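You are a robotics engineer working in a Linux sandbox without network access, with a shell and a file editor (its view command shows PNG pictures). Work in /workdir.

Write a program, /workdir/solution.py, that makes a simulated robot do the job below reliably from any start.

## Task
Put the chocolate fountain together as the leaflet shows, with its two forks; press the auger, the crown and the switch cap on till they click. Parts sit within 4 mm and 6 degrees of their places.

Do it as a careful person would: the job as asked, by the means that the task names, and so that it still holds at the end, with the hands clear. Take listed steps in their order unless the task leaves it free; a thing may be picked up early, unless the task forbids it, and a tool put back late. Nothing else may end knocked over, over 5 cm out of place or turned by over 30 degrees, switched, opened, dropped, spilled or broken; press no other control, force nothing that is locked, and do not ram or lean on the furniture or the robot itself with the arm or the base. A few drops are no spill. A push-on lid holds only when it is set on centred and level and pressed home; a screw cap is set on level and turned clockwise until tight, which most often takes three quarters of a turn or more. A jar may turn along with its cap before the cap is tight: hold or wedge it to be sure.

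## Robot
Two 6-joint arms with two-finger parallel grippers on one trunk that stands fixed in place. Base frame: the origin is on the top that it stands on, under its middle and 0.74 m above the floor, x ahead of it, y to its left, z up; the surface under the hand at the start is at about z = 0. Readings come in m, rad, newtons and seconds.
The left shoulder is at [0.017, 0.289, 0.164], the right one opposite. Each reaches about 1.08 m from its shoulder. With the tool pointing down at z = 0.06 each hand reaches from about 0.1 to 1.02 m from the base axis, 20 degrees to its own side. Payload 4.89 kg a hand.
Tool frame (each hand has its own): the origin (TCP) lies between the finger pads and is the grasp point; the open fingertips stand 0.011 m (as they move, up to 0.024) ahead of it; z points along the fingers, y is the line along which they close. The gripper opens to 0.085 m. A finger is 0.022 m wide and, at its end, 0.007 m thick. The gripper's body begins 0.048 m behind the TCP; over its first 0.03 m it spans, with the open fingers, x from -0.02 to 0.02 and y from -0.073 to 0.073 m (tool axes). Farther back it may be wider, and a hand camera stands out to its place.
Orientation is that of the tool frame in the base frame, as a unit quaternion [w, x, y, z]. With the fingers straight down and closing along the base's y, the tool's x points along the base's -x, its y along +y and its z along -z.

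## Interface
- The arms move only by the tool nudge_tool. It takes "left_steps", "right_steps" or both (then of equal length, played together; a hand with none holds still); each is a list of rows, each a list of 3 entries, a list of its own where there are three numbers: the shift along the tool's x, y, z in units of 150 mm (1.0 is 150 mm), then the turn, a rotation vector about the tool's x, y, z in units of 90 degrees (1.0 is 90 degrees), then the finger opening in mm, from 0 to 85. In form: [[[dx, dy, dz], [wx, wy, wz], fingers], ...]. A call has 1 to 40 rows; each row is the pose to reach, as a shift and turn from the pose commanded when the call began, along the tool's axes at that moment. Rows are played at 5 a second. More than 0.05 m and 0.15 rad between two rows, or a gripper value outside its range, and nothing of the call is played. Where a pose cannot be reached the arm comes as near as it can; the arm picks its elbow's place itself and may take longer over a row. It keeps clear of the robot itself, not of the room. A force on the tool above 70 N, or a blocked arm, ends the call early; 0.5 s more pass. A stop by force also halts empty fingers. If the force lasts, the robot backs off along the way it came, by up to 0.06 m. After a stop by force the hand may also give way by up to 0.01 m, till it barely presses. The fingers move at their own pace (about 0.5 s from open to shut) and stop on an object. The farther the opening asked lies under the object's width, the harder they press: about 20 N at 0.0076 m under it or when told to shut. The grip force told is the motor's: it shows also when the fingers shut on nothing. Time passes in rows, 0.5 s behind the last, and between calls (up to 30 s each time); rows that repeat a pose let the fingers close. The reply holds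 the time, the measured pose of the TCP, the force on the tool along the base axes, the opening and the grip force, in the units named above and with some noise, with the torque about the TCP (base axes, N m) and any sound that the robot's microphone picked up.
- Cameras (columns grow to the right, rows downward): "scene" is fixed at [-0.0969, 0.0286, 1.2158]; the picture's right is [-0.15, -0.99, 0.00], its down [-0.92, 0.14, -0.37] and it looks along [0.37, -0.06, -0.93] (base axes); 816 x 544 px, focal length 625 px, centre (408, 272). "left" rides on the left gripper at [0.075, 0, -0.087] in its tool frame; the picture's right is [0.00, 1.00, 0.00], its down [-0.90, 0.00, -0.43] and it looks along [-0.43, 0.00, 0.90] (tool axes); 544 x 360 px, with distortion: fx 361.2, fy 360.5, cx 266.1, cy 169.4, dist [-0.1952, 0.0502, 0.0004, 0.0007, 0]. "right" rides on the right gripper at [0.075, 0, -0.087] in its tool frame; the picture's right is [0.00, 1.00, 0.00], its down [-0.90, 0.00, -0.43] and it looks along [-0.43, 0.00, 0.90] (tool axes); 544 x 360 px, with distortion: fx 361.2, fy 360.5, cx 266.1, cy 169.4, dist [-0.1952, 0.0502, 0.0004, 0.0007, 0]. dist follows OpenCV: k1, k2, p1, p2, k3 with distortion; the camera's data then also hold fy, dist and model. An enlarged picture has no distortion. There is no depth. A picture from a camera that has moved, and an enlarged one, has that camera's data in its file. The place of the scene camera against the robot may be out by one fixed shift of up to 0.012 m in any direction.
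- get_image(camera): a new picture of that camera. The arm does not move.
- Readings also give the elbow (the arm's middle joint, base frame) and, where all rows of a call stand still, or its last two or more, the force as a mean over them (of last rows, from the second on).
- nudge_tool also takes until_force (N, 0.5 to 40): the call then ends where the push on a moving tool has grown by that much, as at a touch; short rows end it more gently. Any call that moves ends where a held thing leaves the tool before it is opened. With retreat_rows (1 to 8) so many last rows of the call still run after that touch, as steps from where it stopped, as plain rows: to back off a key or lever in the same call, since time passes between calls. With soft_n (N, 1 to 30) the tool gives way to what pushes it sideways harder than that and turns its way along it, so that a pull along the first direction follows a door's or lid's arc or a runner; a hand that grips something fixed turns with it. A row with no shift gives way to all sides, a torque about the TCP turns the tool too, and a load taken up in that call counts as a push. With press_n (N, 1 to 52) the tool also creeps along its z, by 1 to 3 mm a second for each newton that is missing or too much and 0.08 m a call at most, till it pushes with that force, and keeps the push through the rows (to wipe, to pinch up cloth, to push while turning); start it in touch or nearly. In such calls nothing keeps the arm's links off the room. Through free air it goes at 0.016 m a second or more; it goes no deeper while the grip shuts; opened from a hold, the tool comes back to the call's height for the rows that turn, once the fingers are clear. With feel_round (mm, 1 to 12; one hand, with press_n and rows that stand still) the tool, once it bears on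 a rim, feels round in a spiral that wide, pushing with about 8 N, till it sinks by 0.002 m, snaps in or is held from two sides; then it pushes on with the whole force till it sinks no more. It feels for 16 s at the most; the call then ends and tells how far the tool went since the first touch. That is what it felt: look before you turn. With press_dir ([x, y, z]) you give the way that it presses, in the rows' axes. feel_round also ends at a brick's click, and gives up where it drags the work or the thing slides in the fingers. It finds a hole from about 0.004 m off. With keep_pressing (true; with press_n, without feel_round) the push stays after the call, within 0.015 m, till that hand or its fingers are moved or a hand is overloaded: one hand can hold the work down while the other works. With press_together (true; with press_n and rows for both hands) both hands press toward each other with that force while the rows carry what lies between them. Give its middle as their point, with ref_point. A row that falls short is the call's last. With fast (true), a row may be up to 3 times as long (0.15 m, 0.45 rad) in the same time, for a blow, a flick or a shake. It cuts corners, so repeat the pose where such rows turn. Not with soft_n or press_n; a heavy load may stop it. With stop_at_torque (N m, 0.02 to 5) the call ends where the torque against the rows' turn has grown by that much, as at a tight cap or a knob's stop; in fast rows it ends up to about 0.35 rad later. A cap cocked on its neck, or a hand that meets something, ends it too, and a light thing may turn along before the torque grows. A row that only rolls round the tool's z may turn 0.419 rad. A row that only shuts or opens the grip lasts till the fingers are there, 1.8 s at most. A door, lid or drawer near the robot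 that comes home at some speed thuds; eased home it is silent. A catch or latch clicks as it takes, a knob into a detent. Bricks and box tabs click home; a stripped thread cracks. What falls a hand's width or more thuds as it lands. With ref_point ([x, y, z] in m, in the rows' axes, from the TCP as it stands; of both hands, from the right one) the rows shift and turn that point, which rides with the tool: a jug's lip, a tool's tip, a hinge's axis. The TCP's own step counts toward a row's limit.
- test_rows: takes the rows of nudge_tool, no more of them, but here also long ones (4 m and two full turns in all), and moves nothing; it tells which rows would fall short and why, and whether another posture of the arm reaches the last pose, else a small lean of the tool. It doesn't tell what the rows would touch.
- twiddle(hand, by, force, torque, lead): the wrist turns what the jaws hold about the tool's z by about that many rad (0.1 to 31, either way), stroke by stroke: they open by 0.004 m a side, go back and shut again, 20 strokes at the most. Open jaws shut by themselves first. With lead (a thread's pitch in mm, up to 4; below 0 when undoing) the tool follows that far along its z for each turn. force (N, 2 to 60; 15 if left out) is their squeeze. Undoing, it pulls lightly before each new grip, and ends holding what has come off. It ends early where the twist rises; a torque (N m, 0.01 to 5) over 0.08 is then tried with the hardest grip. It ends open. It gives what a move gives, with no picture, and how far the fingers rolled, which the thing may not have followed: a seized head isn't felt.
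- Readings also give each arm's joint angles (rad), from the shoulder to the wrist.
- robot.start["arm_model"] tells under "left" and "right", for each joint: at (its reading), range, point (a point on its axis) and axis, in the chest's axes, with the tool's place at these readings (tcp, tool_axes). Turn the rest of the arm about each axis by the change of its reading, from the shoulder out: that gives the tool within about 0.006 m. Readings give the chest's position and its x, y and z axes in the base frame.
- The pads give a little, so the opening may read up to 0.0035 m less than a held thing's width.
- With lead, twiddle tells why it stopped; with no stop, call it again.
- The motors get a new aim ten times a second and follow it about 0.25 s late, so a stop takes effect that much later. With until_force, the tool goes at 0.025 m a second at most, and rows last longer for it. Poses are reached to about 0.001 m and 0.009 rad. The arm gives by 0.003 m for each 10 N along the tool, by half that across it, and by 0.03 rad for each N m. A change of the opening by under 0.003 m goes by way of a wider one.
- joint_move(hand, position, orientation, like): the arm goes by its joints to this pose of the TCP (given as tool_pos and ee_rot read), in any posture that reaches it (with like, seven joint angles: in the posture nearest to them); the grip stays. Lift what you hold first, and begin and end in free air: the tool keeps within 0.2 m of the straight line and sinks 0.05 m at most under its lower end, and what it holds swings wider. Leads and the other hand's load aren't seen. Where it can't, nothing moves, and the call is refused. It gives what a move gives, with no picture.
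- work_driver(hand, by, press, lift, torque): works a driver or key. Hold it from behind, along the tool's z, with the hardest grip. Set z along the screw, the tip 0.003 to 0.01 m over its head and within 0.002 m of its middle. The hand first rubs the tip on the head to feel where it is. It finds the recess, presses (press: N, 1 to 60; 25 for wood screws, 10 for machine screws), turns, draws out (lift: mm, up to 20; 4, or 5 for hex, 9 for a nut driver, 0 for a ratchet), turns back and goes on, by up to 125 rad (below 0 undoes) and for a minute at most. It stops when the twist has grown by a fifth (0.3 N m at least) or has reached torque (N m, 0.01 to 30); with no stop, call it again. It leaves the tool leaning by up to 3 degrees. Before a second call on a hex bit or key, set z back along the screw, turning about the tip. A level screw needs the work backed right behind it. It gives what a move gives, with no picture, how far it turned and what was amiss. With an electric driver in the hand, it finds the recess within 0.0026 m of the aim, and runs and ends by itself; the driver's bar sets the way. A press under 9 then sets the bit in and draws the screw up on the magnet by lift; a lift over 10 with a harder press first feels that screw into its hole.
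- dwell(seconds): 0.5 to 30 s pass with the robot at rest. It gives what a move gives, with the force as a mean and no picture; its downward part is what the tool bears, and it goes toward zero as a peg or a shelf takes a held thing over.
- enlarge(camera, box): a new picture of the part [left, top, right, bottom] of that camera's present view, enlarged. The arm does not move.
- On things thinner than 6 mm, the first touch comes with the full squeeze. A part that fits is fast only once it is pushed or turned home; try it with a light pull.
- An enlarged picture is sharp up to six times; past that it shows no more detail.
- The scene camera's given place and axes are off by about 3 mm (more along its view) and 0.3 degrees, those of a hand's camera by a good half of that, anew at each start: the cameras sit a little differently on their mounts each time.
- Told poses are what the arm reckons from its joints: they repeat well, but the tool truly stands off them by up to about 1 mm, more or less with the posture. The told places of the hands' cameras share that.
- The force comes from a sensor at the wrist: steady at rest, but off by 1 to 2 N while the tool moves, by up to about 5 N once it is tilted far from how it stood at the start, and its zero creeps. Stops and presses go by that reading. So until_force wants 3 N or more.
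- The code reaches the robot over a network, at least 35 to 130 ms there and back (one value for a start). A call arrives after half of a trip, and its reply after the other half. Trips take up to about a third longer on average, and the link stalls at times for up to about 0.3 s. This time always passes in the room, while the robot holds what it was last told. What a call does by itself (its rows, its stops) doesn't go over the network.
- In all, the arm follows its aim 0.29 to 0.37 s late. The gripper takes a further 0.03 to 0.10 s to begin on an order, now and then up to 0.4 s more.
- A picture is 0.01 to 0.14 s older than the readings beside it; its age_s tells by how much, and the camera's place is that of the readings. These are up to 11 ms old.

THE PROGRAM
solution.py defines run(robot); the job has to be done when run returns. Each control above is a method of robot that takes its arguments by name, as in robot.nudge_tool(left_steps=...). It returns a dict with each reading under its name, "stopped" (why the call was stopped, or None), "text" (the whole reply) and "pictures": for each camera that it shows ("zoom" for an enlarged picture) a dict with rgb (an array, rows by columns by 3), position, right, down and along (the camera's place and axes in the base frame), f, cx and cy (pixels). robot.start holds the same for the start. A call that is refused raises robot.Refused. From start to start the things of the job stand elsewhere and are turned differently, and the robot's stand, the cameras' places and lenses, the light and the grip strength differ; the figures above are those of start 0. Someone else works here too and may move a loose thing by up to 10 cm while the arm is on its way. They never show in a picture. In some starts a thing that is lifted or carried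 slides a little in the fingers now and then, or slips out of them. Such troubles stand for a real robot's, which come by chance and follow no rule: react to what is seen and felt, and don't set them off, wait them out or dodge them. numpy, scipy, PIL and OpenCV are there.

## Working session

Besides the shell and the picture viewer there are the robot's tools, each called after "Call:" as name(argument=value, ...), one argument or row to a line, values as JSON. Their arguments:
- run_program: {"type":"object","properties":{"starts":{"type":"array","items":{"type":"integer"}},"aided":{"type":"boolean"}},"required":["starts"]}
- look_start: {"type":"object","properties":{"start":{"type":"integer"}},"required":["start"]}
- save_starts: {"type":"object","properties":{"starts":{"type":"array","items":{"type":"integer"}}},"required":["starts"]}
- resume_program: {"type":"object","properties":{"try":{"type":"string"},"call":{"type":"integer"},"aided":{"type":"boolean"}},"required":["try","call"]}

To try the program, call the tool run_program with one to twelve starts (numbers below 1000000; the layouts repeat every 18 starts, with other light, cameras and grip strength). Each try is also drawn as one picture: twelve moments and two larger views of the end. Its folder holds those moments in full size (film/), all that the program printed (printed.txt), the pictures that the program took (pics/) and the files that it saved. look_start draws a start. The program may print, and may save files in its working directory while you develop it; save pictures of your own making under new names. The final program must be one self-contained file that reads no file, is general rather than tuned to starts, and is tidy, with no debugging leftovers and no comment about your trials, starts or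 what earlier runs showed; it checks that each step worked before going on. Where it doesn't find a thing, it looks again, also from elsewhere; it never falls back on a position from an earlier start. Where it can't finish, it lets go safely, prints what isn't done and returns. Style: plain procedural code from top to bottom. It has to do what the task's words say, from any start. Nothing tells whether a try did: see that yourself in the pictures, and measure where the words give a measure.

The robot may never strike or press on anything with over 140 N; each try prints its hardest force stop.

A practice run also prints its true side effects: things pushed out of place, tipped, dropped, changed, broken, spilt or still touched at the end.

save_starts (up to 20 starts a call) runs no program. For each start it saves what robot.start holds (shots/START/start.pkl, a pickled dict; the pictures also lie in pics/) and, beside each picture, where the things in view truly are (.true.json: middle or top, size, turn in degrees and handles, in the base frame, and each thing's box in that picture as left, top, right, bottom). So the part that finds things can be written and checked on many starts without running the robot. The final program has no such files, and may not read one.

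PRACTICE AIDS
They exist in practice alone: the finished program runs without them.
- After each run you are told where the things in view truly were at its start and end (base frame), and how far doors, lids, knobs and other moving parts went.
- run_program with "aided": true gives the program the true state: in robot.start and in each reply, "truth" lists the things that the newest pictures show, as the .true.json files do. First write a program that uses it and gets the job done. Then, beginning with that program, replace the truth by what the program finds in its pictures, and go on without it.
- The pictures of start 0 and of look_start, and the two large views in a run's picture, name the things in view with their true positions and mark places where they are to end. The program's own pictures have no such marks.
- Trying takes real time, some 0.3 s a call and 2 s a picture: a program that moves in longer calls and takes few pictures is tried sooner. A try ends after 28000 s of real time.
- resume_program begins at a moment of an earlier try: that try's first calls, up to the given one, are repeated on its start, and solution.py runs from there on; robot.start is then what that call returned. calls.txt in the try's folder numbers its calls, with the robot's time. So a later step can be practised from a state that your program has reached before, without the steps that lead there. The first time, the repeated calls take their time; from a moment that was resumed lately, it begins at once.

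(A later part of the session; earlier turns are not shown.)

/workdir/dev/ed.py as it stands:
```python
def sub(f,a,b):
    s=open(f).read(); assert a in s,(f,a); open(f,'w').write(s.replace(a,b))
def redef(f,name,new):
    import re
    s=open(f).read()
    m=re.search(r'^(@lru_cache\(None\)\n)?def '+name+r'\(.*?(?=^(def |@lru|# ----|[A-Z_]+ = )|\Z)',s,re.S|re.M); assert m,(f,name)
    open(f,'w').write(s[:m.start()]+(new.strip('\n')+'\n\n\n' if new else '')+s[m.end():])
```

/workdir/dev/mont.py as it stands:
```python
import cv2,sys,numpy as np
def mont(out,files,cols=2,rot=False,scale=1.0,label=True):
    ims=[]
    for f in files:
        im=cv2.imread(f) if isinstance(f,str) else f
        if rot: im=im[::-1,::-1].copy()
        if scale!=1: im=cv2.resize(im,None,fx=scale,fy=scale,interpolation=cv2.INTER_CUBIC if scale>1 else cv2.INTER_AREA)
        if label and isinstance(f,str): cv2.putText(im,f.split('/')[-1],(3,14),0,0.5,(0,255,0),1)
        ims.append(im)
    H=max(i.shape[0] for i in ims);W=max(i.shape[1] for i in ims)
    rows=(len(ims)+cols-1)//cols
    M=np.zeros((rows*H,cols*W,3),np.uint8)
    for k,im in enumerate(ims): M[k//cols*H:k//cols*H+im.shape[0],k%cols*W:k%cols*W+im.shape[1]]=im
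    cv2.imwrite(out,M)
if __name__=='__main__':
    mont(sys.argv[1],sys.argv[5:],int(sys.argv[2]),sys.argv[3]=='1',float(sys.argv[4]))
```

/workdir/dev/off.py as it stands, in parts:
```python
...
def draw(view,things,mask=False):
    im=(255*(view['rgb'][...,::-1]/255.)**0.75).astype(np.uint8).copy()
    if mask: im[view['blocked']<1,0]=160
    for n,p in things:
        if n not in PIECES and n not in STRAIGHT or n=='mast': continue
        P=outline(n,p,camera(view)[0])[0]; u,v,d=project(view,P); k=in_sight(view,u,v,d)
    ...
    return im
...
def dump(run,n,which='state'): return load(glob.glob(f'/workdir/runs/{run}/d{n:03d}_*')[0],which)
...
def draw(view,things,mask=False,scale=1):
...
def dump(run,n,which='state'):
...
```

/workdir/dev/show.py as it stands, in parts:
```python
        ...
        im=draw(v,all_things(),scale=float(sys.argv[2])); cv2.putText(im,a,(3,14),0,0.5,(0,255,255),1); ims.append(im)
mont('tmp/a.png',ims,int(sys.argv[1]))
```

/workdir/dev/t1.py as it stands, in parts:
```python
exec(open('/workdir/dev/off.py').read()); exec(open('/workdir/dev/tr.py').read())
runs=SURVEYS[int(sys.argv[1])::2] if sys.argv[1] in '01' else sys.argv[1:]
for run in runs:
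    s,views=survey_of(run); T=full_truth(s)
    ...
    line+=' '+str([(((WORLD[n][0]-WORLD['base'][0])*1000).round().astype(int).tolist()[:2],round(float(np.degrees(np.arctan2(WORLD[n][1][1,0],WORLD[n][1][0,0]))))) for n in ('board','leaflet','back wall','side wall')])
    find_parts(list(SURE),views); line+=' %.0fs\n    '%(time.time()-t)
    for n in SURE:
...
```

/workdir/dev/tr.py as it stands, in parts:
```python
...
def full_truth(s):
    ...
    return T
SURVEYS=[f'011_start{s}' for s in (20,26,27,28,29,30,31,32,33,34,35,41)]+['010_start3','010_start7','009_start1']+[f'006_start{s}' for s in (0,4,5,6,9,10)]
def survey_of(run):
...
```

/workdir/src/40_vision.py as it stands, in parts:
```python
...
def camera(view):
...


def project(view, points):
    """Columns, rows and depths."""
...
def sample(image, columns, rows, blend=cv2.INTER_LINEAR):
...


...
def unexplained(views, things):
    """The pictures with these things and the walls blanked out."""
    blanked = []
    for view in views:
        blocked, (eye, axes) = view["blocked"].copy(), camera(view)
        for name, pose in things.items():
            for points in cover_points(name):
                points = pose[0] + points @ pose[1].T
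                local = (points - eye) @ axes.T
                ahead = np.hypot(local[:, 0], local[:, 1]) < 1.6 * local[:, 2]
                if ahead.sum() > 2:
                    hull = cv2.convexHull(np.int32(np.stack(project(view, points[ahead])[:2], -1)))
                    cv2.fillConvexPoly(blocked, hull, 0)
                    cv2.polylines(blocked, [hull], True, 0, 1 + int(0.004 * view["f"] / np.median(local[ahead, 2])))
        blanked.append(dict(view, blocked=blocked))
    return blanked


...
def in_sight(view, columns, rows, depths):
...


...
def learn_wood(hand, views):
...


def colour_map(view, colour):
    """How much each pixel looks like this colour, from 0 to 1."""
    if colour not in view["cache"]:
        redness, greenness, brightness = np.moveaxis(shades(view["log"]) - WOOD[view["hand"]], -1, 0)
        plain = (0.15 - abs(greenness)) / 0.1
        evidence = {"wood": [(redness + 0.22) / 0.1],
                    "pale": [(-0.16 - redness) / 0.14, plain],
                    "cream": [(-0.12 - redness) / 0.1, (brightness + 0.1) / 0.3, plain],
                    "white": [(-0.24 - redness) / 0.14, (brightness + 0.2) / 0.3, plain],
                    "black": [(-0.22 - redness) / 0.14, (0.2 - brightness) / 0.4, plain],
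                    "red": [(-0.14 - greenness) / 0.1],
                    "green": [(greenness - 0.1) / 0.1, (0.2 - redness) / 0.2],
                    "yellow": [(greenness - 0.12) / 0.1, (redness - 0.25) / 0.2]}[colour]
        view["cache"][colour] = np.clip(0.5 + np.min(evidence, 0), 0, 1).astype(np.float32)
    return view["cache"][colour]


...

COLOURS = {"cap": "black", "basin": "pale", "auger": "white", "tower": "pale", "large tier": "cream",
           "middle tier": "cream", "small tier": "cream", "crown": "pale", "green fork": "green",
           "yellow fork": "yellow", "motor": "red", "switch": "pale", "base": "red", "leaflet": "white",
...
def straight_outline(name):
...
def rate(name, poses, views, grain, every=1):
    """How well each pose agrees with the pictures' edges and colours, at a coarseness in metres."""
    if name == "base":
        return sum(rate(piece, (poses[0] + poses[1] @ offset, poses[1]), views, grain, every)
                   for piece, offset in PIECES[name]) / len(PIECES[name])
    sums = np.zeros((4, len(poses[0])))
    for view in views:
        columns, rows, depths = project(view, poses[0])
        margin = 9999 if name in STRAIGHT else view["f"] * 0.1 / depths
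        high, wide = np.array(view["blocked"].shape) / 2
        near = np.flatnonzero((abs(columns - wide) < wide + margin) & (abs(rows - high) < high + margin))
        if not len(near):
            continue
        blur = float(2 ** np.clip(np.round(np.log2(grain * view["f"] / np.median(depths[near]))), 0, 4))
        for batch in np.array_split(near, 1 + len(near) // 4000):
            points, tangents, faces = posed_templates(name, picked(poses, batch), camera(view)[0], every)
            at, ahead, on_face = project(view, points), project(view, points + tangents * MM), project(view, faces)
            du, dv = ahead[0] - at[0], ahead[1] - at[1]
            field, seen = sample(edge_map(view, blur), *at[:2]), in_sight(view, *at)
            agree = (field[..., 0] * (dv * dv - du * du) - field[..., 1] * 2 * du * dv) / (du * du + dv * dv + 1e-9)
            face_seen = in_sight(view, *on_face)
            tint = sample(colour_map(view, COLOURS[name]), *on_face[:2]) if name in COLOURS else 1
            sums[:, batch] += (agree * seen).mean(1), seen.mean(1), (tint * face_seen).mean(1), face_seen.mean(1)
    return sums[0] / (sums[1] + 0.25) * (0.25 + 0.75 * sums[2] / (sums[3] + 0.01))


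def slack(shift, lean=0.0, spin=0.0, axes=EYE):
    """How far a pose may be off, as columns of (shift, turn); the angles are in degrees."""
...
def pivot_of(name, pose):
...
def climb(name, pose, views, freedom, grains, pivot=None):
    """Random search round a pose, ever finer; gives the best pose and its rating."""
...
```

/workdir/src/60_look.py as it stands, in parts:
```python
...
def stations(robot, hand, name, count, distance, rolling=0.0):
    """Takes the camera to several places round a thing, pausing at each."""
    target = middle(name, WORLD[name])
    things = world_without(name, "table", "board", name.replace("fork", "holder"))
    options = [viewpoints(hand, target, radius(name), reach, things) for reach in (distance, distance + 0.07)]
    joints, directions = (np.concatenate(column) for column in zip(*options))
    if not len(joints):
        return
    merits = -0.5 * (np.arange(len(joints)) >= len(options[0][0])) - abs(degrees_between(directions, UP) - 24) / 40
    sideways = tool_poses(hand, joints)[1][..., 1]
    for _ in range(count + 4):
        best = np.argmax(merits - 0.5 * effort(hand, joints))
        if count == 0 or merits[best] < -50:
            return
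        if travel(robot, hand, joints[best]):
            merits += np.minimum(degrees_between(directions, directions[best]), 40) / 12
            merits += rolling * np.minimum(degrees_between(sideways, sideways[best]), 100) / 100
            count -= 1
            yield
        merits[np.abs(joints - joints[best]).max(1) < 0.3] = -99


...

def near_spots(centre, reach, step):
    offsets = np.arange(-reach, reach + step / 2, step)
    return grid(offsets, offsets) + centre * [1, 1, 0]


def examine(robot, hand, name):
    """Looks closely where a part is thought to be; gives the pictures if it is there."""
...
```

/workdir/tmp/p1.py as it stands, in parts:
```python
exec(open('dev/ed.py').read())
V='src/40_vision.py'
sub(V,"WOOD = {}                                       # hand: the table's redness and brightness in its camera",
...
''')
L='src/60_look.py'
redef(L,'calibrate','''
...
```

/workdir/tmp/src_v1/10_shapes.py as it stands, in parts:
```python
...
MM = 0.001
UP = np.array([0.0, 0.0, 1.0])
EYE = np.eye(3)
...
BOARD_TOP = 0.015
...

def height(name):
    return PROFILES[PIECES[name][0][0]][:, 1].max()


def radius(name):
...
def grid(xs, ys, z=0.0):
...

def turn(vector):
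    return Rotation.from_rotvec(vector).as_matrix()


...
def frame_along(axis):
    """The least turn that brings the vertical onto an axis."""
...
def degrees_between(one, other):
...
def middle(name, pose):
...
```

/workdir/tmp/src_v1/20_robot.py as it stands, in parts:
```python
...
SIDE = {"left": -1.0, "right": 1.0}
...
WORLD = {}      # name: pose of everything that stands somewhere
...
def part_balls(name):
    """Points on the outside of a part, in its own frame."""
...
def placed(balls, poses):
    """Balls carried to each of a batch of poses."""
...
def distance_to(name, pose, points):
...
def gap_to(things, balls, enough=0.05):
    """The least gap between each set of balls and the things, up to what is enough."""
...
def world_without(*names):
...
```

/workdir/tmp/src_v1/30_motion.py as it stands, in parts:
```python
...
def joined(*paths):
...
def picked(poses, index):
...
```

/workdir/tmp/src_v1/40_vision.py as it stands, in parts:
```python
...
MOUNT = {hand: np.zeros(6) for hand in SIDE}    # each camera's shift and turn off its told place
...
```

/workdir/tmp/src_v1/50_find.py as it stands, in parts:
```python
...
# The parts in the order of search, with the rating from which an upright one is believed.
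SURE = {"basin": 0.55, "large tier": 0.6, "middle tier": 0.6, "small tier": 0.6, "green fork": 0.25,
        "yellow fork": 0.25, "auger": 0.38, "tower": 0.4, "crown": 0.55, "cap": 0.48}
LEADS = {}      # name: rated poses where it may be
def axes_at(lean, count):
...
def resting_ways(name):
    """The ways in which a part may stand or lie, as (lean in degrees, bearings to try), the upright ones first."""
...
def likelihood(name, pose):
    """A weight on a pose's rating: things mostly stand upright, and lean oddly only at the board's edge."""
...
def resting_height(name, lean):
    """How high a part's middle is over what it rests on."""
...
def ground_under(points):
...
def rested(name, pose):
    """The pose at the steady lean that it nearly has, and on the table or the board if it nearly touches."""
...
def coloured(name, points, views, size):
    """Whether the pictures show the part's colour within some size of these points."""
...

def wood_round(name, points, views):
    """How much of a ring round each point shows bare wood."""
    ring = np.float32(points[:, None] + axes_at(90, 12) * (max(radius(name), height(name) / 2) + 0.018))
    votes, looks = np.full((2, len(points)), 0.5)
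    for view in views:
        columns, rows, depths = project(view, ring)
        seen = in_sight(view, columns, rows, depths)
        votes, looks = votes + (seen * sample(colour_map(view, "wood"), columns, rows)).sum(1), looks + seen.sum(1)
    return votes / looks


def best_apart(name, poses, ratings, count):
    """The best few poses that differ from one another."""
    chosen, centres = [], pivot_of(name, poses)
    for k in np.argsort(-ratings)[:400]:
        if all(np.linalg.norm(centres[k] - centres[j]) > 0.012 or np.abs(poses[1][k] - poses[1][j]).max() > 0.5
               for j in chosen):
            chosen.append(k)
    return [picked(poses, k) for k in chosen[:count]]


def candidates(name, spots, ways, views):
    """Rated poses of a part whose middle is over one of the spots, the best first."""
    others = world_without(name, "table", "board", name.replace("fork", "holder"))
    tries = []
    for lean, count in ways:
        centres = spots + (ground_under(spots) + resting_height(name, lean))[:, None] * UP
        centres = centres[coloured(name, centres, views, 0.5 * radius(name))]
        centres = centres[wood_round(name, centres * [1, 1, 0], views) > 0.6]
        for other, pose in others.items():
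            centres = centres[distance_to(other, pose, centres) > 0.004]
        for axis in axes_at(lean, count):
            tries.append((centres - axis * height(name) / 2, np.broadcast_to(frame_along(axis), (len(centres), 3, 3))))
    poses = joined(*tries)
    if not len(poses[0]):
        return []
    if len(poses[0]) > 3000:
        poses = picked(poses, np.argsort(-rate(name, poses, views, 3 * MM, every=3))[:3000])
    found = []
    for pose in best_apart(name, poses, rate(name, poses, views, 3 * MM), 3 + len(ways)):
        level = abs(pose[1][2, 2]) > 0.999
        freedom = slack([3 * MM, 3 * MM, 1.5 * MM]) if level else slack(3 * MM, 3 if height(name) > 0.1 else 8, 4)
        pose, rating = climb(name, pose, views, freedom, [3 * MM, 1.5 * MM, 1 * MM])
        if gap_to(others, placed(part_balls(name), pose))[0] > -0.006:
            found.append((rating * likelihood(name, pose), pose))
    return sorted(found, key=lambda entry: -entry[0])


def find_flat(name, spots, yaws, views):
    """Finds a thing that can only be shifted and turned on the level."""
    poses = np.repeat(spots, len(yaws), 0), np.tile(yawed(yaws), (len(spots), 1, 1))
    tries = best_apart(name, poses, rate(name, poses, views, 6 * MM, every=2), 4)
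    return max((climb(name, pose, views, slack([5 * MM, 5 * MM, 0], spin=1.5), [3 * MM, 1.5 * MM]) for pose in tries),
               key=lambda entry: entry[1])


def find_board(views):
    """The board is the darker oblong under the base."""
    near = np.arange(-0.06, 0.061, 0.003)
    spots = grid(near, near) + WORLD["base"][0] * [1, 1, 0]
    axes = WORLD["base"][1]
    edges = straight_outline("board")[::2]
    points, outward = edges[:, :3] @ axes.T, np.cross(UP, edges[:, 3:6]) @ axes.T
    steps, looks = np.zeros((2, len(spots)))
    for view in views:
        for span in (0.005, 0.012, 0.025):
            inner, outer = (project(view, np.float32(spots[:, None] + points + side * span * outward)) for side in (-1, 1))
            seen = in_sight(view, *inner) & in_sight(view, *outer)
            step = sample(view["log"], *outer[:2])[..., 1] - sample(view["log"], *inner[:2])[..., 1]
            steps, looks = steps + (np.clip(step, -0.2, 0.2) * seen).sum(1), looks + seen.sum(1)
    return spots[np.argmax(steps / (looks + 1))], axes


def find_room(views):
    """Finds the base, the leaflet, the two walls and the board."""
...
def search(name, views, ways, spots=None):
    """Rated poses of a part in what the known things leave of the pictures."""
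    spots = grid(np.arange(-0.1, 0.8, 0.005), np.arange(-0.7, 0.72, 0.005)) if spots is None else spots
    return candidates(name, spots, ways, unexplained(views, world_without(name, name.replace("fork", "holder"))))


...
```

View /workdir/tmp/s27.png

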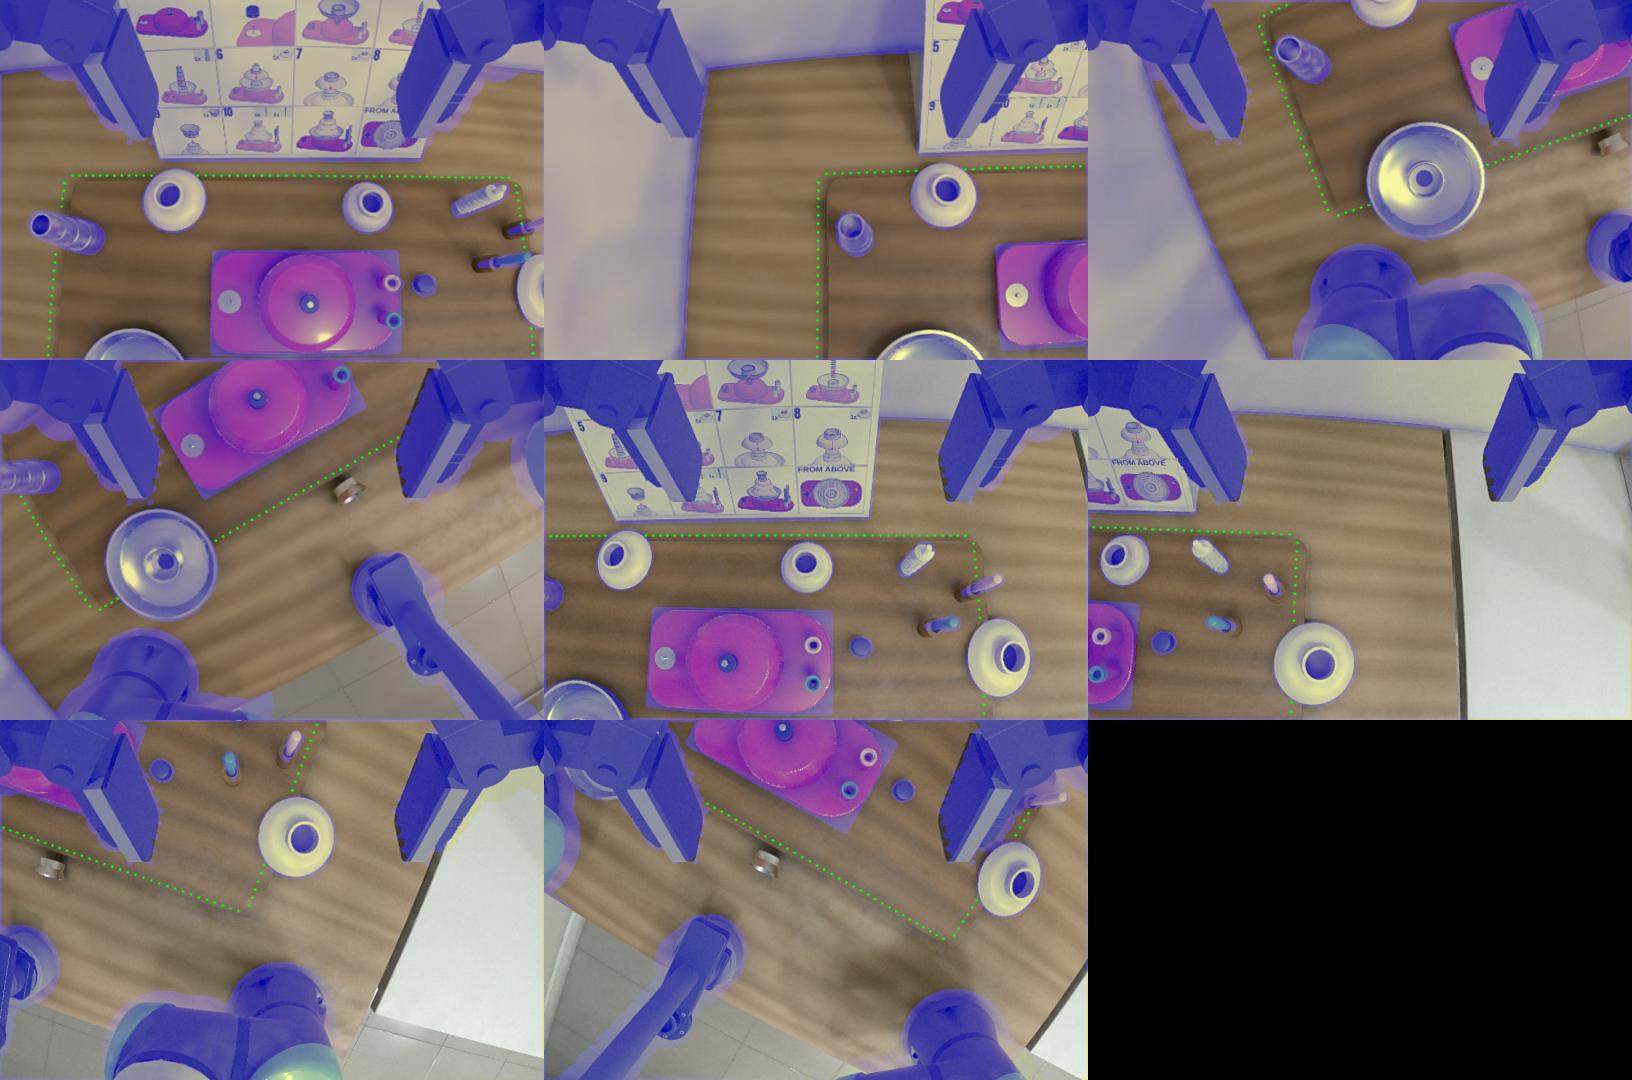

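```bash
cd /workdir; export OMP_NUM_THREADS=1 OPENBLAS_NUM_THREADS=1; cat > tmp/q.py <<'EOF'
exec(open('/workdir/dev/off.py').read())
rows=[]
for run in ('010_start3','010_start7'):
    V=dump(run,1)['views']; d=dump(run,3)
    if run=='010_start7': MOUNT['left']=np.array([1.5,2.8,-1,-2.1,1.8,-.6])*MM
    c=np.array([0.353,0.04,0.015])
    for v in V:
        tiles=[]
        for (a,b,n) in (((-.16,-.37),(-.16,.37),(-1,0)),((.16,-.37),(.16,.37),(1,0)),((-.16,-.37),(.16,-.37),(0,-1)),((-.16,.37),(.16,.37),(0,1))):
            L=np.linspace(a,b,int(np.linalg.norm(np.subtract(a,b))/0.0015)); o=np.linspace(-0.03,0.03,61)
            P=np.zeros((61,len(L),3)); P[...,:2]=L[None]+o[:,None,None]*np.array(n); P+=c
            u,r,dd=project(v,P); im=sample(v['rgb'],u,r)[...,::-1].copy(); im[~in_sight(v,u,r,dd)]=0
            im=(255*(im/255.)**0.8).astype(np.uint8); im[30,::12]=(0,255,0); tiles+= [im,np.full((61,4,3),255,np.uint8)]
        rows+= [np.concatenate(tiles,1)]
cv2.imwrite('tmp/a.png',np.concatenate(rows,0))
EOF
python3 tmp/q.py
```

```text
(no output)
```

View /workdir/tmp/a.png

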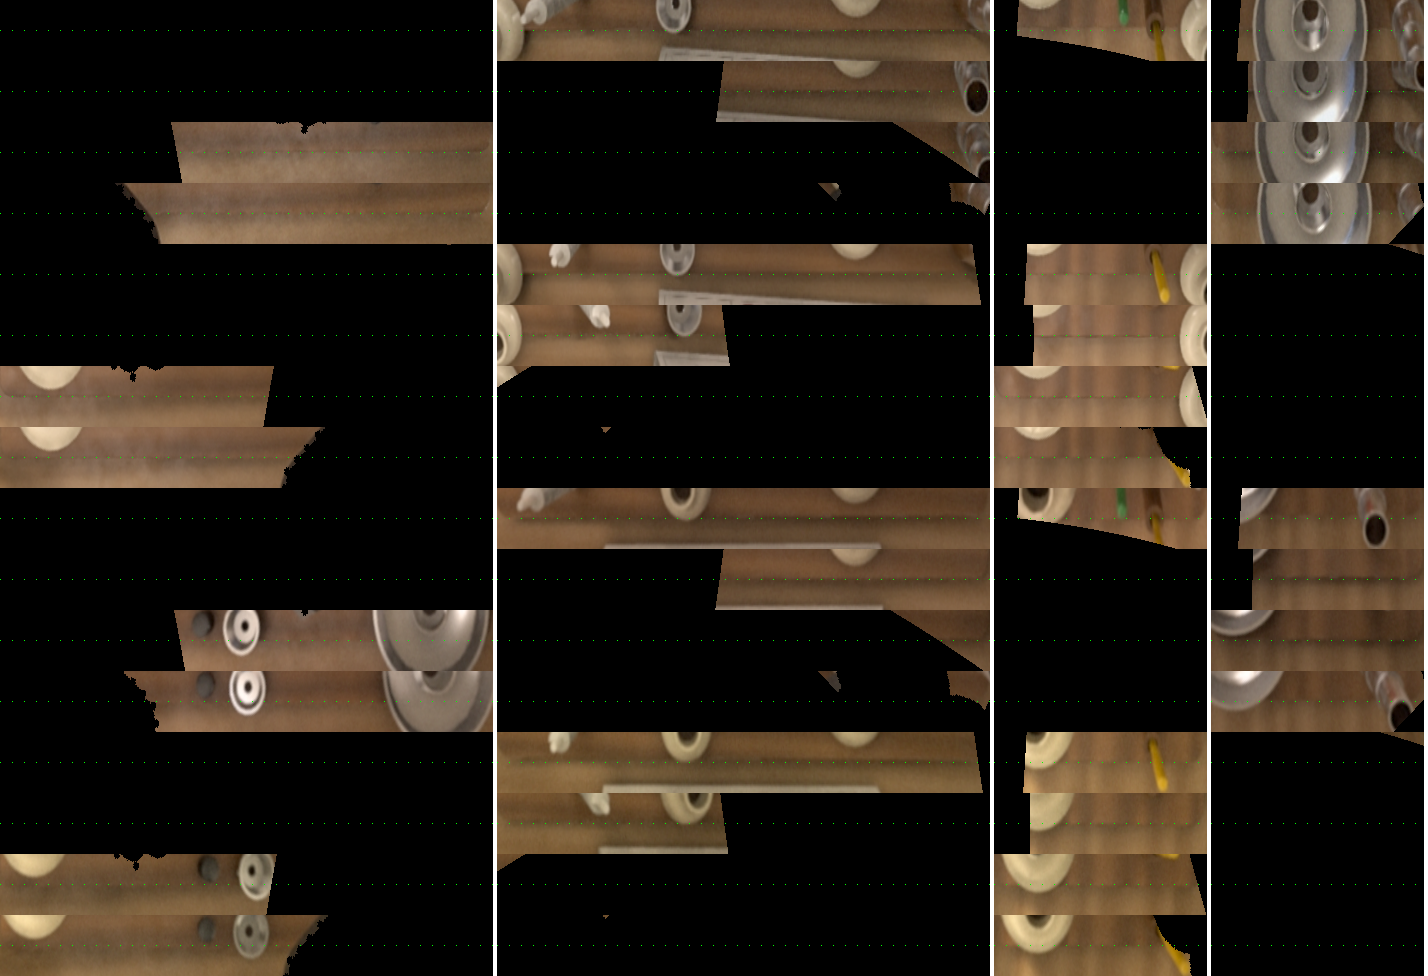

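```bash
cd /workdir; cat > tmp/p2.py <<'EOF'
exec(open('dev/ed.py').read())
F='src/50_find.py'; V='src/40_vision.py'
redef(F,'find_board','''
def find_board(views):
    """The board is the oblong of redder wood under the base."""
    spots = near_spots(WORLD["base"][0], 0.05, 0.002)
    axes = WORLD["base"][1]
    edges = straight_outline("board")
    points, outward = edges[:, :3] @ axes.T, np.cross(UP, edges[:, 3:6]) @ axes.T
    steps, looks = np.zeros((2, len(spots)))
    for view in views:
        hue = np.where(colour_map(view, "wood") > 0.5, view["log"] @ np.float32([-0.7, 1, -0.3]), np.nan)
        for span in (0.003, 0.007):
            inner, outer = (project(view, np.float32(spots[:, None] + points + side * span * outward)) for side in (-1, 1))
            step = sample(hue, *outer[:2]) - sample(hue, *inner[:2])
            seen = in_sight(view, *inner) & in_sight(view, *outer) & np.isfinite(step)
            steps, looks = steps + np.where(seen, np.clip(step, -0.05, 0.05), 0).sum(1), looks + seen.sum(1)
    return spots[np.argmax(steps / (looks + 1))], axes
''')
redef('src/60_look.py','near_spots','')
sub('src/10_shapes.py','def turn(vector):','''def near_spots(centre, reach, step):
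    offsets = np.arange(-reach, reach + step / 2, step)
    return grid(offsets, offsets) + centre * [1, 1, 0]


def turn(vector):''')
sub(V,'''        view["cache"][colour] = np.clip(0.5 + np.min(evidence, 0), 0, 1).astype(np.float32)
''','''        view["cache"][colour] = np.clip(0.5 + np.min(evidence, 0), 0, 1).astype(np.float32)
''')
sub(V,'''                    "cream":''','''                    "shiny": [np.maximum((-0.16 - redness) / 0.14, (contrast - 0.1) / 0.08), plain],
                    "cream":''')
sub(V,'''        plain = (0.15 - abs(greenness)) / 0.1
''','''        plain = (0.15 - abs(greenness)) / 0.1
        contrast = cv2.blur(abs(brightness - cv2.blur(brightness, (9, 9))), (5, 5))
''')
sub(V,'"tower": "pale"','"tower": "shiny"'); sub(V,'"crown": "pale"','"crown": "shiny"')
sub(F,'''            found.append((rating * likelihood(name, pose), pose))''','''            on_wood = min(1, wood_round(name, middle(name, pose)[None] * [1, 1, 0], views)[0] / 0.85) ** 2
            found.append((rating * likelihood(name, pose) * on_wood, pose))''')
sub(F,'''        for other, pose in others.items():''','''        for other, pose in others.items():''')
sub(F,'views) > 0.6]','views) > 0.7]')
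EOF
python3 tmp/p2.py; export OMP_NUM_THREADS=1 OPENBLAS_NUM_THREADS=1; python3 dev/t1.py 0 > tmp/o0 2>&1 & python3 dev/t1.py 1 > tmp/o1 2>&1; wait; cat tmp/o0 tmp/o1 | sed 's/, (\[2[0-9][0-9].*//' | paste - -
```

```text
011_start20 (2) True [([20, -2], 0)	     bas 0.57 lar 0.78 mid 0.79 sma 0.77 gre 0.53 yel 0.58 aug 0.59 tow 0.42 cro 0.57 cap 0.62
011_start27 (9) True [([20, 0], 0)	     bas 0.56 lar 0.74 mid 0.79 sma 0.75 gre 0.54 yel 0.60 aug 0.57 tow 0.41 cro 0.39 ***(e345 at [273. 313.  36.] t75/74; ['0.39:345', '0.29:762', '0.28:741', '0.28:734', '0.25:719']) cap 0.68
011_start29 (11) True [([20, 0], 0)	     bas 0.60 lar 0.71 mid 0.75 sma 0.66 gre 0.54 yel 0.53 aug 0.65 tow 0.40 cro 0.69 cap 0.55 ***(e16 at [507.  32.   8.] t0/0; ['0.55:11', '0.55:5', '0.14:271', '0.10:252'])
011_start31 (13) True [([20, 0], 0)	     bas 0.62 lar 0.79 mid 0.77 sma 0.76 gre 0.58 yel 0.58 aug 0.63 tow 0.47 cro 0.70 cap 0.55
011_start33 (15) True [([20, 0], 0)	     bas 0.61 lar 0.77 mid 0.77 sma 0.74 gre 0.54 yel 0.62 aug 0.54 tow 0.40 cro 0.69 cap 0.56
011_start35 (17) True [([20, 0], 0)	     bas 0.64 lar 0.70 mid 0.73 sma 0.73 gre 0.50 yel 0.44 aug 0.57 tow 0.36 cro 0.68 cap 0.50
010_start3 (3) True [([20, 0], 0)	     bas 0.59 lar 0.75 mid 0.75 sma 0.60 gre 0.51 yel 0.57 aug 0.51 tow 0.40 cro 0.67 cap 0.55
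009_start1 (1) True [([20, 0], 0)	     bas 0.56 lar 0.78 mid 0.75 sma 0.70 gre 0.50 yel 0.57 aug 0.58 tow 0.47 cro 0.68 cap 0.62
006_start4 (4) True [([20, 0], 0)	     bas 0.52 ***(e9 at [249. 365.  40.] t6/0; ['0.52:9', '0.52:3', '0.45:16', '0.43:30', '0.42:27']) lar 0.74 mid 0.70 sma 0.66 gre 0.40 yel 0.45 aug 0.48 tow 0.34 cro 0.59 cap 0.56
006_start6 (6) True [([20, 0], 0)	     bas 0.55 lar 0.73 mid 0.70 sma 0.78 gre 0.53 yel 0.57 aug 0.65 tow 0.46 cro 0.67 cap 0.57
006_start10 (10) True [([20, 0], 0)	     bas 0.63 lar 0.79 mid 0.78 sma 0.71 gre 0.54 yel 0.58 aug 0.63 tow 0.42 cro 0.68 cap 0.60
011_start26 (8) True [([20, 0], 0)	     bas 0.65 lar 0.77 mid 0.61 sma 0.75 gre 0.56 yel 0.55 aug 0.48 tow 0.54 cro 0.61 cap 0.65
011_start28 (10) True [([20, 0], 0)	     bas 0.60 lar 0.77 mid 0.76 sma 0.72 gre 0.51 yel 0.56 aug 0.65 tow 0.36 cro 0.69 cap 0.61
011_start30 (12) True [([20, -2], 0)	     bas 0.60 lar 0.74 mid 0.72 sma 0.64 gre 0.61 yel 0.58 aug 0.57 tow 0.44 cro 0.60 cap 0.42 ***(e3 at [536. 192.  13.] t99/87; ['0.42:4', '0.35:3', '0.35:4', '0.35:4', '0.35:3'])
011_start32 (14) True [([20, 0], 0)	     bas 0.45 ***(e27 at [177. 239.  58.] t164/0; ['0.45:27', '0.44:2', '0.44:1', '0.43:27', '0.40:27']) lar 0.69 mid 0.80 sma 0.76 gre 0.49 yel 0.62 aug 0.64 tow 0.48 cro 0.51 ***(e357 at [240. 286.  36.] t75/35; ['0.51:358', '0.49:349', '0.47:779', '0.42:764', '0.41:775']) cap 0.61
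011_start34 (16) True [([20, 2], 0)	     bas 0.59 lar 0.69 mid 0.78 sma 0.62 gre 0.49 yel 0.36 aug 0.48 tow 0.47 cro 0.70 cap 0.64
011_start41 (5) True [([20, 0], 0)	     bas 0.63 lar 0.73 mid 0.72 sma 0.71 gre 0.54 yel 0.61 aug 0.57 tow 0.36 ***(e10 at [ -7. 184.  22.] t89/95; ['0.36:10', '0.30:6', '0.26:14']) cro 0.74 cap 0.62
010_start7 (7) True [([18, 0], 1)	     bas 0.61 lar 0.74 mid 0.68 sma 0.68 gre 0.43 yel 0.51 aug 0.44 tow 0.40 cro 0.47 cap 0.50 ***(e527 at [ 707. -197.   10.] t89/0; ['0.50:527', '0.49:535', '0.37:537', '0.36:4', '0.32:5'])
006_start0 (0) True [([20, 0], 0)	     bas 0.55 lar 0.73 mid 0.78 sma 0.68 gre 0.59 yel 0.66 aug 0.61 tow 0.48 cro 0.74 cap 0.68
006_start5 (5) True [([20, 0], 0)	     bas 0.59 lar 0.71 mid 0.70 sma 0.75 gre 0.55 yel 0.66 aug 0.60 tow 0.39 ***(e10 at [ -7. 184.  22.] t89/95; ['0.39:10', '0.32:5', '0.22:19']) cro 0.69 cap 0.55
006_start9 (9) True [([20, -2], 1)	     bas 0.55 lar 0.68 mid 0.70 sma 0.68 gre 0.47 yel 0.51 aug 0.41 tow 0.48 cro 0.28 ***(e739 at [ 656. -570.   29.] t114/74; ['0.28:739', '0.27:765', '0.26:755', '0.23:756', '0.22:738']) cap 0.52
```

```bash
cd /workdir; python3 - <<'EOF'
exec(open('dev/ed.py').read())
F='src/50_find.py'
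sub(F,"middle(name, pose)[None] * [1, 1, 0], views)","middle(name, pose)[None], views)")
sub(F,"wood_round(name, centres * [1, 1, 0], views)","wood_round(name, centres, views)")
EOF
cat > tmp/q.py <<'EOF'
exec(open('/workdir/dev/off.py').read()); exec(open('/workdir/dev/tr.py').read())
ims=[]
def crop(v,c,things,R=40):
    u,r,d=project(v,np.array([c]))
    if not in_sight(v,u,r,d)[0]: return
    im=draw(v,things,scale=3); im=cv2.copyMakeBorder(im,3*R,3*R,3*R,3*R,0); u,r=int(u[0]*3),int(r[0]*3)
    ims.append(im[r:r+6*R,u:u+6*R])
for run,n,where in (('011_start27','crown',None),('006_start9','crown',None),('011_start32','crown',None),('011_start41','tower',None),('010_start7','cap',(0.707,-0.197,0.01)),('010_start7','cap',None)):
    s,views=survey_of(run); T=full_truth(s)
    for h in SIDE: learn_wood(h,views)
    find_room(views); c=np.array(where or T[n]['centre'])
    F=search(n,views,sum(resting_ways(n),[]),near_spots(c,0.01,0.005))
    print(run,n,[(round(r,2),(middle(n,p)*1000).round(),round(degrees_between(p[1][:,2],UP))) for r,p in F[:4]], coloured(n,c[None],views,0.012), wood_round(n,c[None],views))
    for v in views: crop(v,c,[(n,F[0][1])] if F else [])
mont('tmp/a.png',ims,7)
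EOF
export OMP_NUM_THREADS=1 OPENBLAS_NUM_THREADS=1; python3 tmp/q.py
```

```text
011_start27 crown [(np.float64(0.35), array([167., -14.,  19.]), 83), (np.float64(0.3), array([174.,  -9.,  21.]), 81), (np.float64(0.27), array([165., -18.,  21.]), 111), (np.float64(0.23), array([164.,  -8.,  23.]), 112)] [ True] [0.964]
006_start9 crown [(np.float64(0.29), array([164., -11.,  24.]), 73), (np.float64(0.23), array([180., -18.,  20.]), 83), (np.float64(0.21), array([168., -21.,  26.]), 107), (np.float64(0.21), array([164., -20.,  20.]), 71)] [ True] [0.9856]
011_start32 crown [(np.float64(0.45), array([131., -55.,  21.]), 34), (np.float64(0.33), array([122., -58.,  25.]), 118), (np.float64(0.32), array([122., -57.,  26.]), 118), (np.float64(0.32), array([131., -56.,  21.]), 7)] [ True] [0.9637]
011_start41 tower [(np.float64(0.34), array([ -7., 182.,  22.]), 90), (np.float64(0.32), array([ -7., 178.,  17.]), 94), (np.float64(0.3), array([ -7., 173.,  22.]), 89), (np.float64(0.25), array([  9., 184.,  20.]), 95)] [ True] [0.9938]
010_start7 cap [(np.float64(0.53), array([ 709., -197.,    7.]), 88), (np.float64(0.43), array([ 706., -197.,    9.]), 86), (np.float64(0.39), array([ 704., -198.,   12.]), 90), (np.float64(0.31), array([ 703., -197.,   13.]), 77)] [ True] [0.528]
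010_start7 cap [(np.float64(0.36), array([213., -20.,  21.]), 0), (np.float64(0.33), array([207., -19.,  24.]), 49), (np.float64(0.32), array([211., -20.,  23.]), 88), (np.float64(0.3), array([209., -17.,  28.]), 52)] [ True] [0.9626]
```

View /workdir/tmp/a.png

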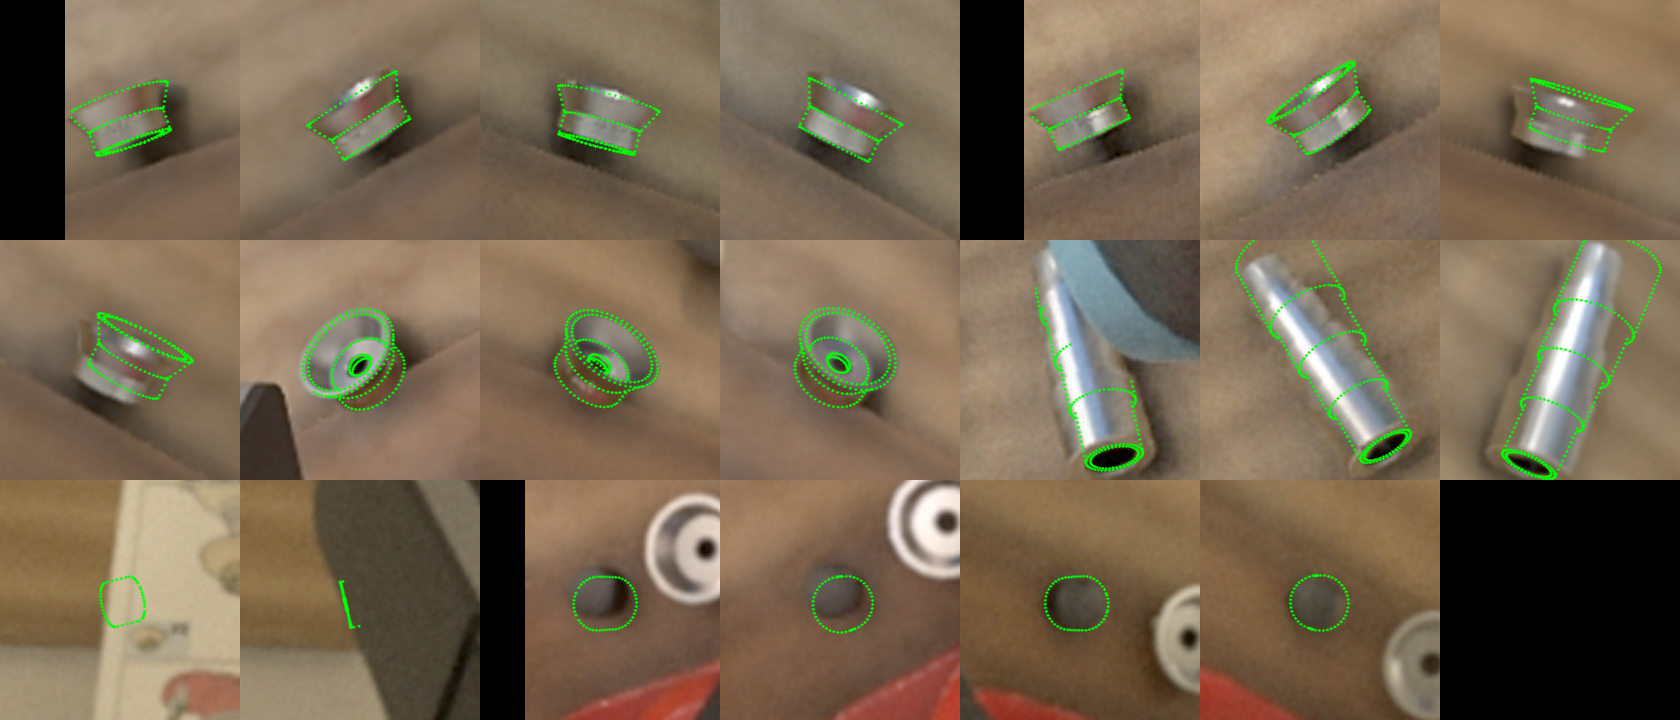

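```bash
cd /workdir; cat > tmp/p3.py <<'EOF'
exec(open('dev/ed.py').read())
F='src/50_find.py'; V='src/40_vision.py'; L='src/60_look.py'; G='src/70_grasp.py'; M='src/30_motion.py'
sub(V,'return sums[0] / (sums[1] + 0.25) *','return sums[0] / (sums[1] + 0.1 + 0.07 * len(views)) *')
sub(V,'''        blocked, (eye, axes) = view["blocked"].copy(), camera(view)''','''        blocked, (eye, axes) = cv2.erode(view["blocked"], np.ones((7, 7))), camera(view)''')
sub(V,'''    """The pictures with these things and the walls blanked out."""''','''    """The pictures with these things blanked out."""''')
sub(F,'''SURE = {"basin": 0.55, "large tier": 0.6, "middle tier": 0.6, "small tier": 0.6, "green fork": 0.25,
        "yellow fork": 0.25, "auger": 0.38, "tower": 0.4, "crown": 0.55, "cap": 0.48}''',
'''SURE = {"basin": 0.5, "large tier": 0.55, "middle tier": 0.55, "small tier": 0.55, "green fork": 0.3,
        "yellow fork": 0.3, "auger": 0.36, "tower": 0.36, "crown": 0.52, "cap": 0.45}''')
redef(F,'wood_round','''
def wood_round(name, points, views):
    """Whether the pictures show bare wood all round a part with its middle at these points, from 0 to 1."""
    ring = np.float32(points[:, None] + axes_at(90, 12) * (max(radius(name), height(name) / 2) + 0.022))
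    votes, looks = np.full((2, len(points)), 0.5)
    for view in views:
        columns, rows, depths = project(view, ring)
        seen = in_sight(view, columns, rows, depths)
        votes, looks = votes + (seen * sample(colour_map(view, "wood"), columns, rows)).sum(1), looks + seen.sum(1)
    return np.minimum(votes / looks / 0.85, 1) ** 2
''')
redef(F,'best_apart','''
def best_apart(name, poses, ratings, count, per_place):
    """The best few poses that differ from one another, with no more than some at any one place."""
    chosen, centres = [], pivot_of(name, poses)
    for k in np.argsort(-ratings):
        apart = np.linalg.norm(centres[chosen] - centres[k], axis=1)
        turned = np.abs(poses[1][chosen] - poses[1][k]).max((1, 2))
        if np.all((apart > 0.012) | (turned > 0.5)) and np.sum(apart < 0.04) < per_place:
            chosen.append(k)
        if len(chosen) == count:
            break
    return [picked(poses, k) for k in chosen]
''')
redef(F,'candidates','''
def candidates(name, spots, ways, views):
    """Rated poses of a part whose middle is over one of the spots, the best first."""
    others = world_without(name, "table", "board", holder_of(name))
    tries, weights = [], []
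    for lean, count in ways:
        centres = spots + (ground_under(spots) + resting_height(name, lean))[:, None] * UP
        centres = centres[coloured(name, centres, views, 0.5 * radius(name))]
        for other, pose in others.items():
            centres = centres[distance_to(other, pose, centres) > 0.004]
        on_wood = wood_round(name, centres, views)
        centres, on_wood = centres[on_wood > 0.5], on_wood[on_wood > 0.5]
        for axis in axes_at(lean, count):
            tries.append((centres - axis * height(name) / 2, np.broadcast_to(frame_along(axis), (len(centres), 3, 3))))
            weights.append(on_wood)
    poses, weights = joined(*tries), np.concatenate(weights)
    if len(weights) > 5000:
        better = np.argsort(-weights * rate(name, poses, views, 3 * MM, every=3))[:5000]
        poses, weights = picked(poses, better), weights[better]
    found = []
    for pose in best_apart(name, poses, weights * rate(name, poses, views, 3 * MM), 3 + 2 * len(ways), 1 + len(ways)):
        level = abs(pose[1][2, 2]) > 0.999
        freedom = slack([3 * MM, 3 * MM, 1.5 * MM]) if level else slack(3 * MM, 3 if height(name) > 0.1 else 8, 4)
        pose, rating = climb(name, pose, views, freedom, [3 * MM, 1.5 * MM, 1 * MM])
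        if gap_to(others, placed(part_balls(name), pose))[0] > -0.006:
            found.append((rating * likelihood(name, pose) * wood_round(name, middle(name, pose)[None], views)[0], pose))
    return sorted(found, key=lambda entry: -entry[0])
''')
sub(F,'best_apart(name, poses, rate(name, poses, views, 6 * MM, every=2), 4)','best_apart(name, poses, rate(name, poses, views, 6 * MM, every=2), 4, 4)')
sub(F,'''unexplained(views, world_without(name, name.replace("fork", "holder"))))''','''unexplained(views, world_without(name, holder_of(name))))''')
redef(F,'find_parts','''
def note(name, pose):
    """Records where a part rests; a fork that stands does so in its holder."""
    WORLD[name] = rested(name, pose)
    if "fork" in name and degrees_between(pose[1][:, 2], UP) < 8 and distance_to("base", WORLD["base"], pose[0]) > 0.005:
        WORLD[holder_of(name)] = middle(name, pose) * [1, 1, 0] + BOARD_TOP * UP, EYE


def find_parts(names, views):
    """Finds the parts that stand upright, then those that don't."""
    for name in names:
        WORLD.pop(name, None)
    for name in names:
        LEADS[name] = search(name, views, resting_ways(name)[0])
        if LEADS[name] and LEADS[name][0][0] > SURE[name]:
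            note(name, LEADS[name][0][1])
    for name in names:
        if name not in WORLD:
            LEADS[name] = search(name, views, sum(resting_ways(name), []))
            if LEADS[name]:
                note(name, LEADS[name][0][1])
''')
sub('src/10_shapes.py','def height(name):','''def holder_of(name):
    return name.replace("fork", "holder")


def height(name):''')
sub(L,'name.replace("fork", "holder")','holder_of(name)')
EOF
python3 tmp/p3.py; export OMP_NUM_THREADS=1 OPENBLAS_NUM_THREADS=1; python3 dev/t1.py 0 > tmp/o0 2>&1 & python3 dev/t1.py 1 > tmp/o1 2>&1; wait; cat tmp/o0 tmp/o1 | sed 's/, (\[2[0-9][0-9].*)\]//' | paste - -
```

```text
011_start20 (2) True [([20, -2], 0) 23s	     bas 0.69 lar 0.69 mid 0.71 sma 0.69 gre 0.49 yel 0.52 aug 0.52 tow 0.42 cro 0.53 cap 0.52
011_start27 (9) True [([20, 0], 0) 23s	     bas 0.67 lar 0.67 mid 0.70 sma 0.69 gre 0.50 yel 0.56 aug 0.51 tow 0.40 cro 0.38 ***(e328 at [494. -47.  36.] t75/74; ['0.38:328', '0.35:320', '0.34:7', '0.31:1', '0.30:319']) cap 0.62
011_start29 (11) True [([20, 0], 0) 16s	     bas 0.64 lar 0.58 mid 0.68 sma 0.57 gre 0.51 yel 0.50 aug 0.57 tow 0.37 cro 0.61 cap 0.47
011_start31 (13) True [([20, 0], 0) 16s	     bas 0.62 lar 0.72 mid 0.68 sma 0.69 gre 0.55 yel 0.53 aug 0.55 tow 0.41 cro 0.62 cap 0.47
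011_start33 (15) True [([20, 0], 0) 17s	     bas 0.68 lar 0.70 mid 0.70 sma 0.66 gre 0.50 yel 0.56 aug 0.47 tow 0.39 cro 0.61 cap 0.52
011_start35 (17) True [([20, 0], 0) 20s	     bas 0.64 lar 0.60 mid 0.66 sma 0.65 gre 0.47 yel 0.47 aug 0.50 tow 0.35 cro 0.62 cap 0.48 ***(e5 at [174. -31.  13.] t51/0; ['0.48:3', '0.45:2', '0.45:2', '0.44:2', '0.43:2'])
010_start3 (3) True [([20, 0], 0) 21s	     bas 0.63 lar 0.69 mid 0.70 sma 0.55 gre 0.47 yel 0.55 aug 0.44 tow 0.39 cro 0.60 cap 0.45
009_start1 (1) True [([20, 0], 0) 15s	     bas 0.64 lar 0.72 mid 0.69 sma 0.61 gre 0.47 yel 0.53 aug 0.51 tow 0.43 cro 0.58 cap 0.59
006_start4 (4) True [([20, 0], 0) 17s	     bas 0.65 lar 0.70 mid 0.63 sma 0.57 gre 0.40 yel 0.43 aug 0.42 tow 0.30 cro 0.52 cap 0.50
006_start6 (6) True [([20, 0], 0) 16s	     bas 0.66 lar 0.63 mid 0.64 sma 0.70 gre 0.49 yel 0.52 aug 0.58 tow 0.38 cro 0.60 cap 0.50
006_start10 (10) True [([20, 0], 0) 16s	     bas 0.67 lar 0.69 mid 0.73 sma 0.63 gre 0.51 yel 0.53 aug 0.55 tow 0.35 cro 0.60 cap 0.52
011_start26 (8) True [([20, 0], 0) 24s	     bas 0.64 lar 0.66 mid 0.54 sma 0.68 gre 0.53 yel 0.52 aug 0.42 tow 0.48 cro 0.52 cap 0.57
011_start28 (10) True [([20, 0], 0) 19s	     bas 0.66 lar 0.68 mid 0.70 sma 0.64 gre 0.48 yel 0.50 aug 0.55 tow 0.30 cro 0.61 cap 0.56
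011_start30 (12) True [([20, -2], 0) 17s	     bas 0.65 lar 0.64 mid 0.64 sma 0.57 gre 0.57 yel 0.53 aug 0.50 tow 0.43 cro 0.54 cap 0.39 ***(e280 at [263. 268.  30.] t80/87; ['0.39:280', '0.38:3', '0.37:2', '0.33:2', '0.29:258'])
011_start32 (14) True [([20, 0], 0) 20s	     bas 0.65 lar 0.59 mid 0.76 sma 0.74 gre 0.48 yel 0.58 aug 0.57 tow 0.45 cro 0.41 cap 0.56
011_start34 (16) True [([20, 2], 0) 14s	     bas 0.66 lar 0.59 mid 0.71 sma 0.56 gre 0.46 yel 0.51 aug 0.42 tow 0.46 cro 0.61 cap 0.60
011_start41 (5) True [([20, 0], 0) 19s	     bas 0.66 lar 0.65 mid 0.64 sma 0.67 gre 0.51 yel 0.58 aug 0.53 tow 0.32 ***(e9 at [ -7. 184.  22.] t89/95; ['0.32:9', '0.25:5', '0.24:15', '0.23:6', '0.15:27']) cro 0.64 cap 0.58
010_start7 (7) True [([20, -2], 1) 22s	     bas 0.60 lar 0.69 mid 0.63 sma 0.59 gre 0.39 yel 0.48 aug 0.39 tow 0.39 cro 0.47 cap 0.51 ***(e362 at [298. 333.  28.] t90/0; ['0.51:362', '0.39:332', '0.33:4', '0.30:5', '0.29:5'])
006_start0 (0) True [([20, 0], 0) 14s	     bas 0.62 lar 0.61 mid 0.73 sma 0.62 gre 0.54 yel 0.63 aug 0.55 tow 0.44 cro 0.70 cap 0.65
006_start5 (5) True [([20, 0], 0) 16s	     bas 0.64 lar 0.65 mid 0.63 sma 0.70 gre 0.51 yel 0.62 aug 0.55 tow 0.34 ***(e10 at [ -7. 185.  21.] t90/95; ['0.34:10', '0.28:6', '0.26:5', '0.21:20', '0.16:60']) cro 0.59 cap 0.51
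006_start9 (9) True [([20, -2], 1) 18s	     bas 0.65 lar 0.63 mid 0.62 sma 0.58 gre 0.42 yel 0.48 aug 0.37 tow 0.48 cro 0.40 ***(e296 at [279. 259.  36.] t75/74; ['0.40:296', '0.35:286', '0.32:340', '0.30:332', '0.27:310']) cap 0.47
```

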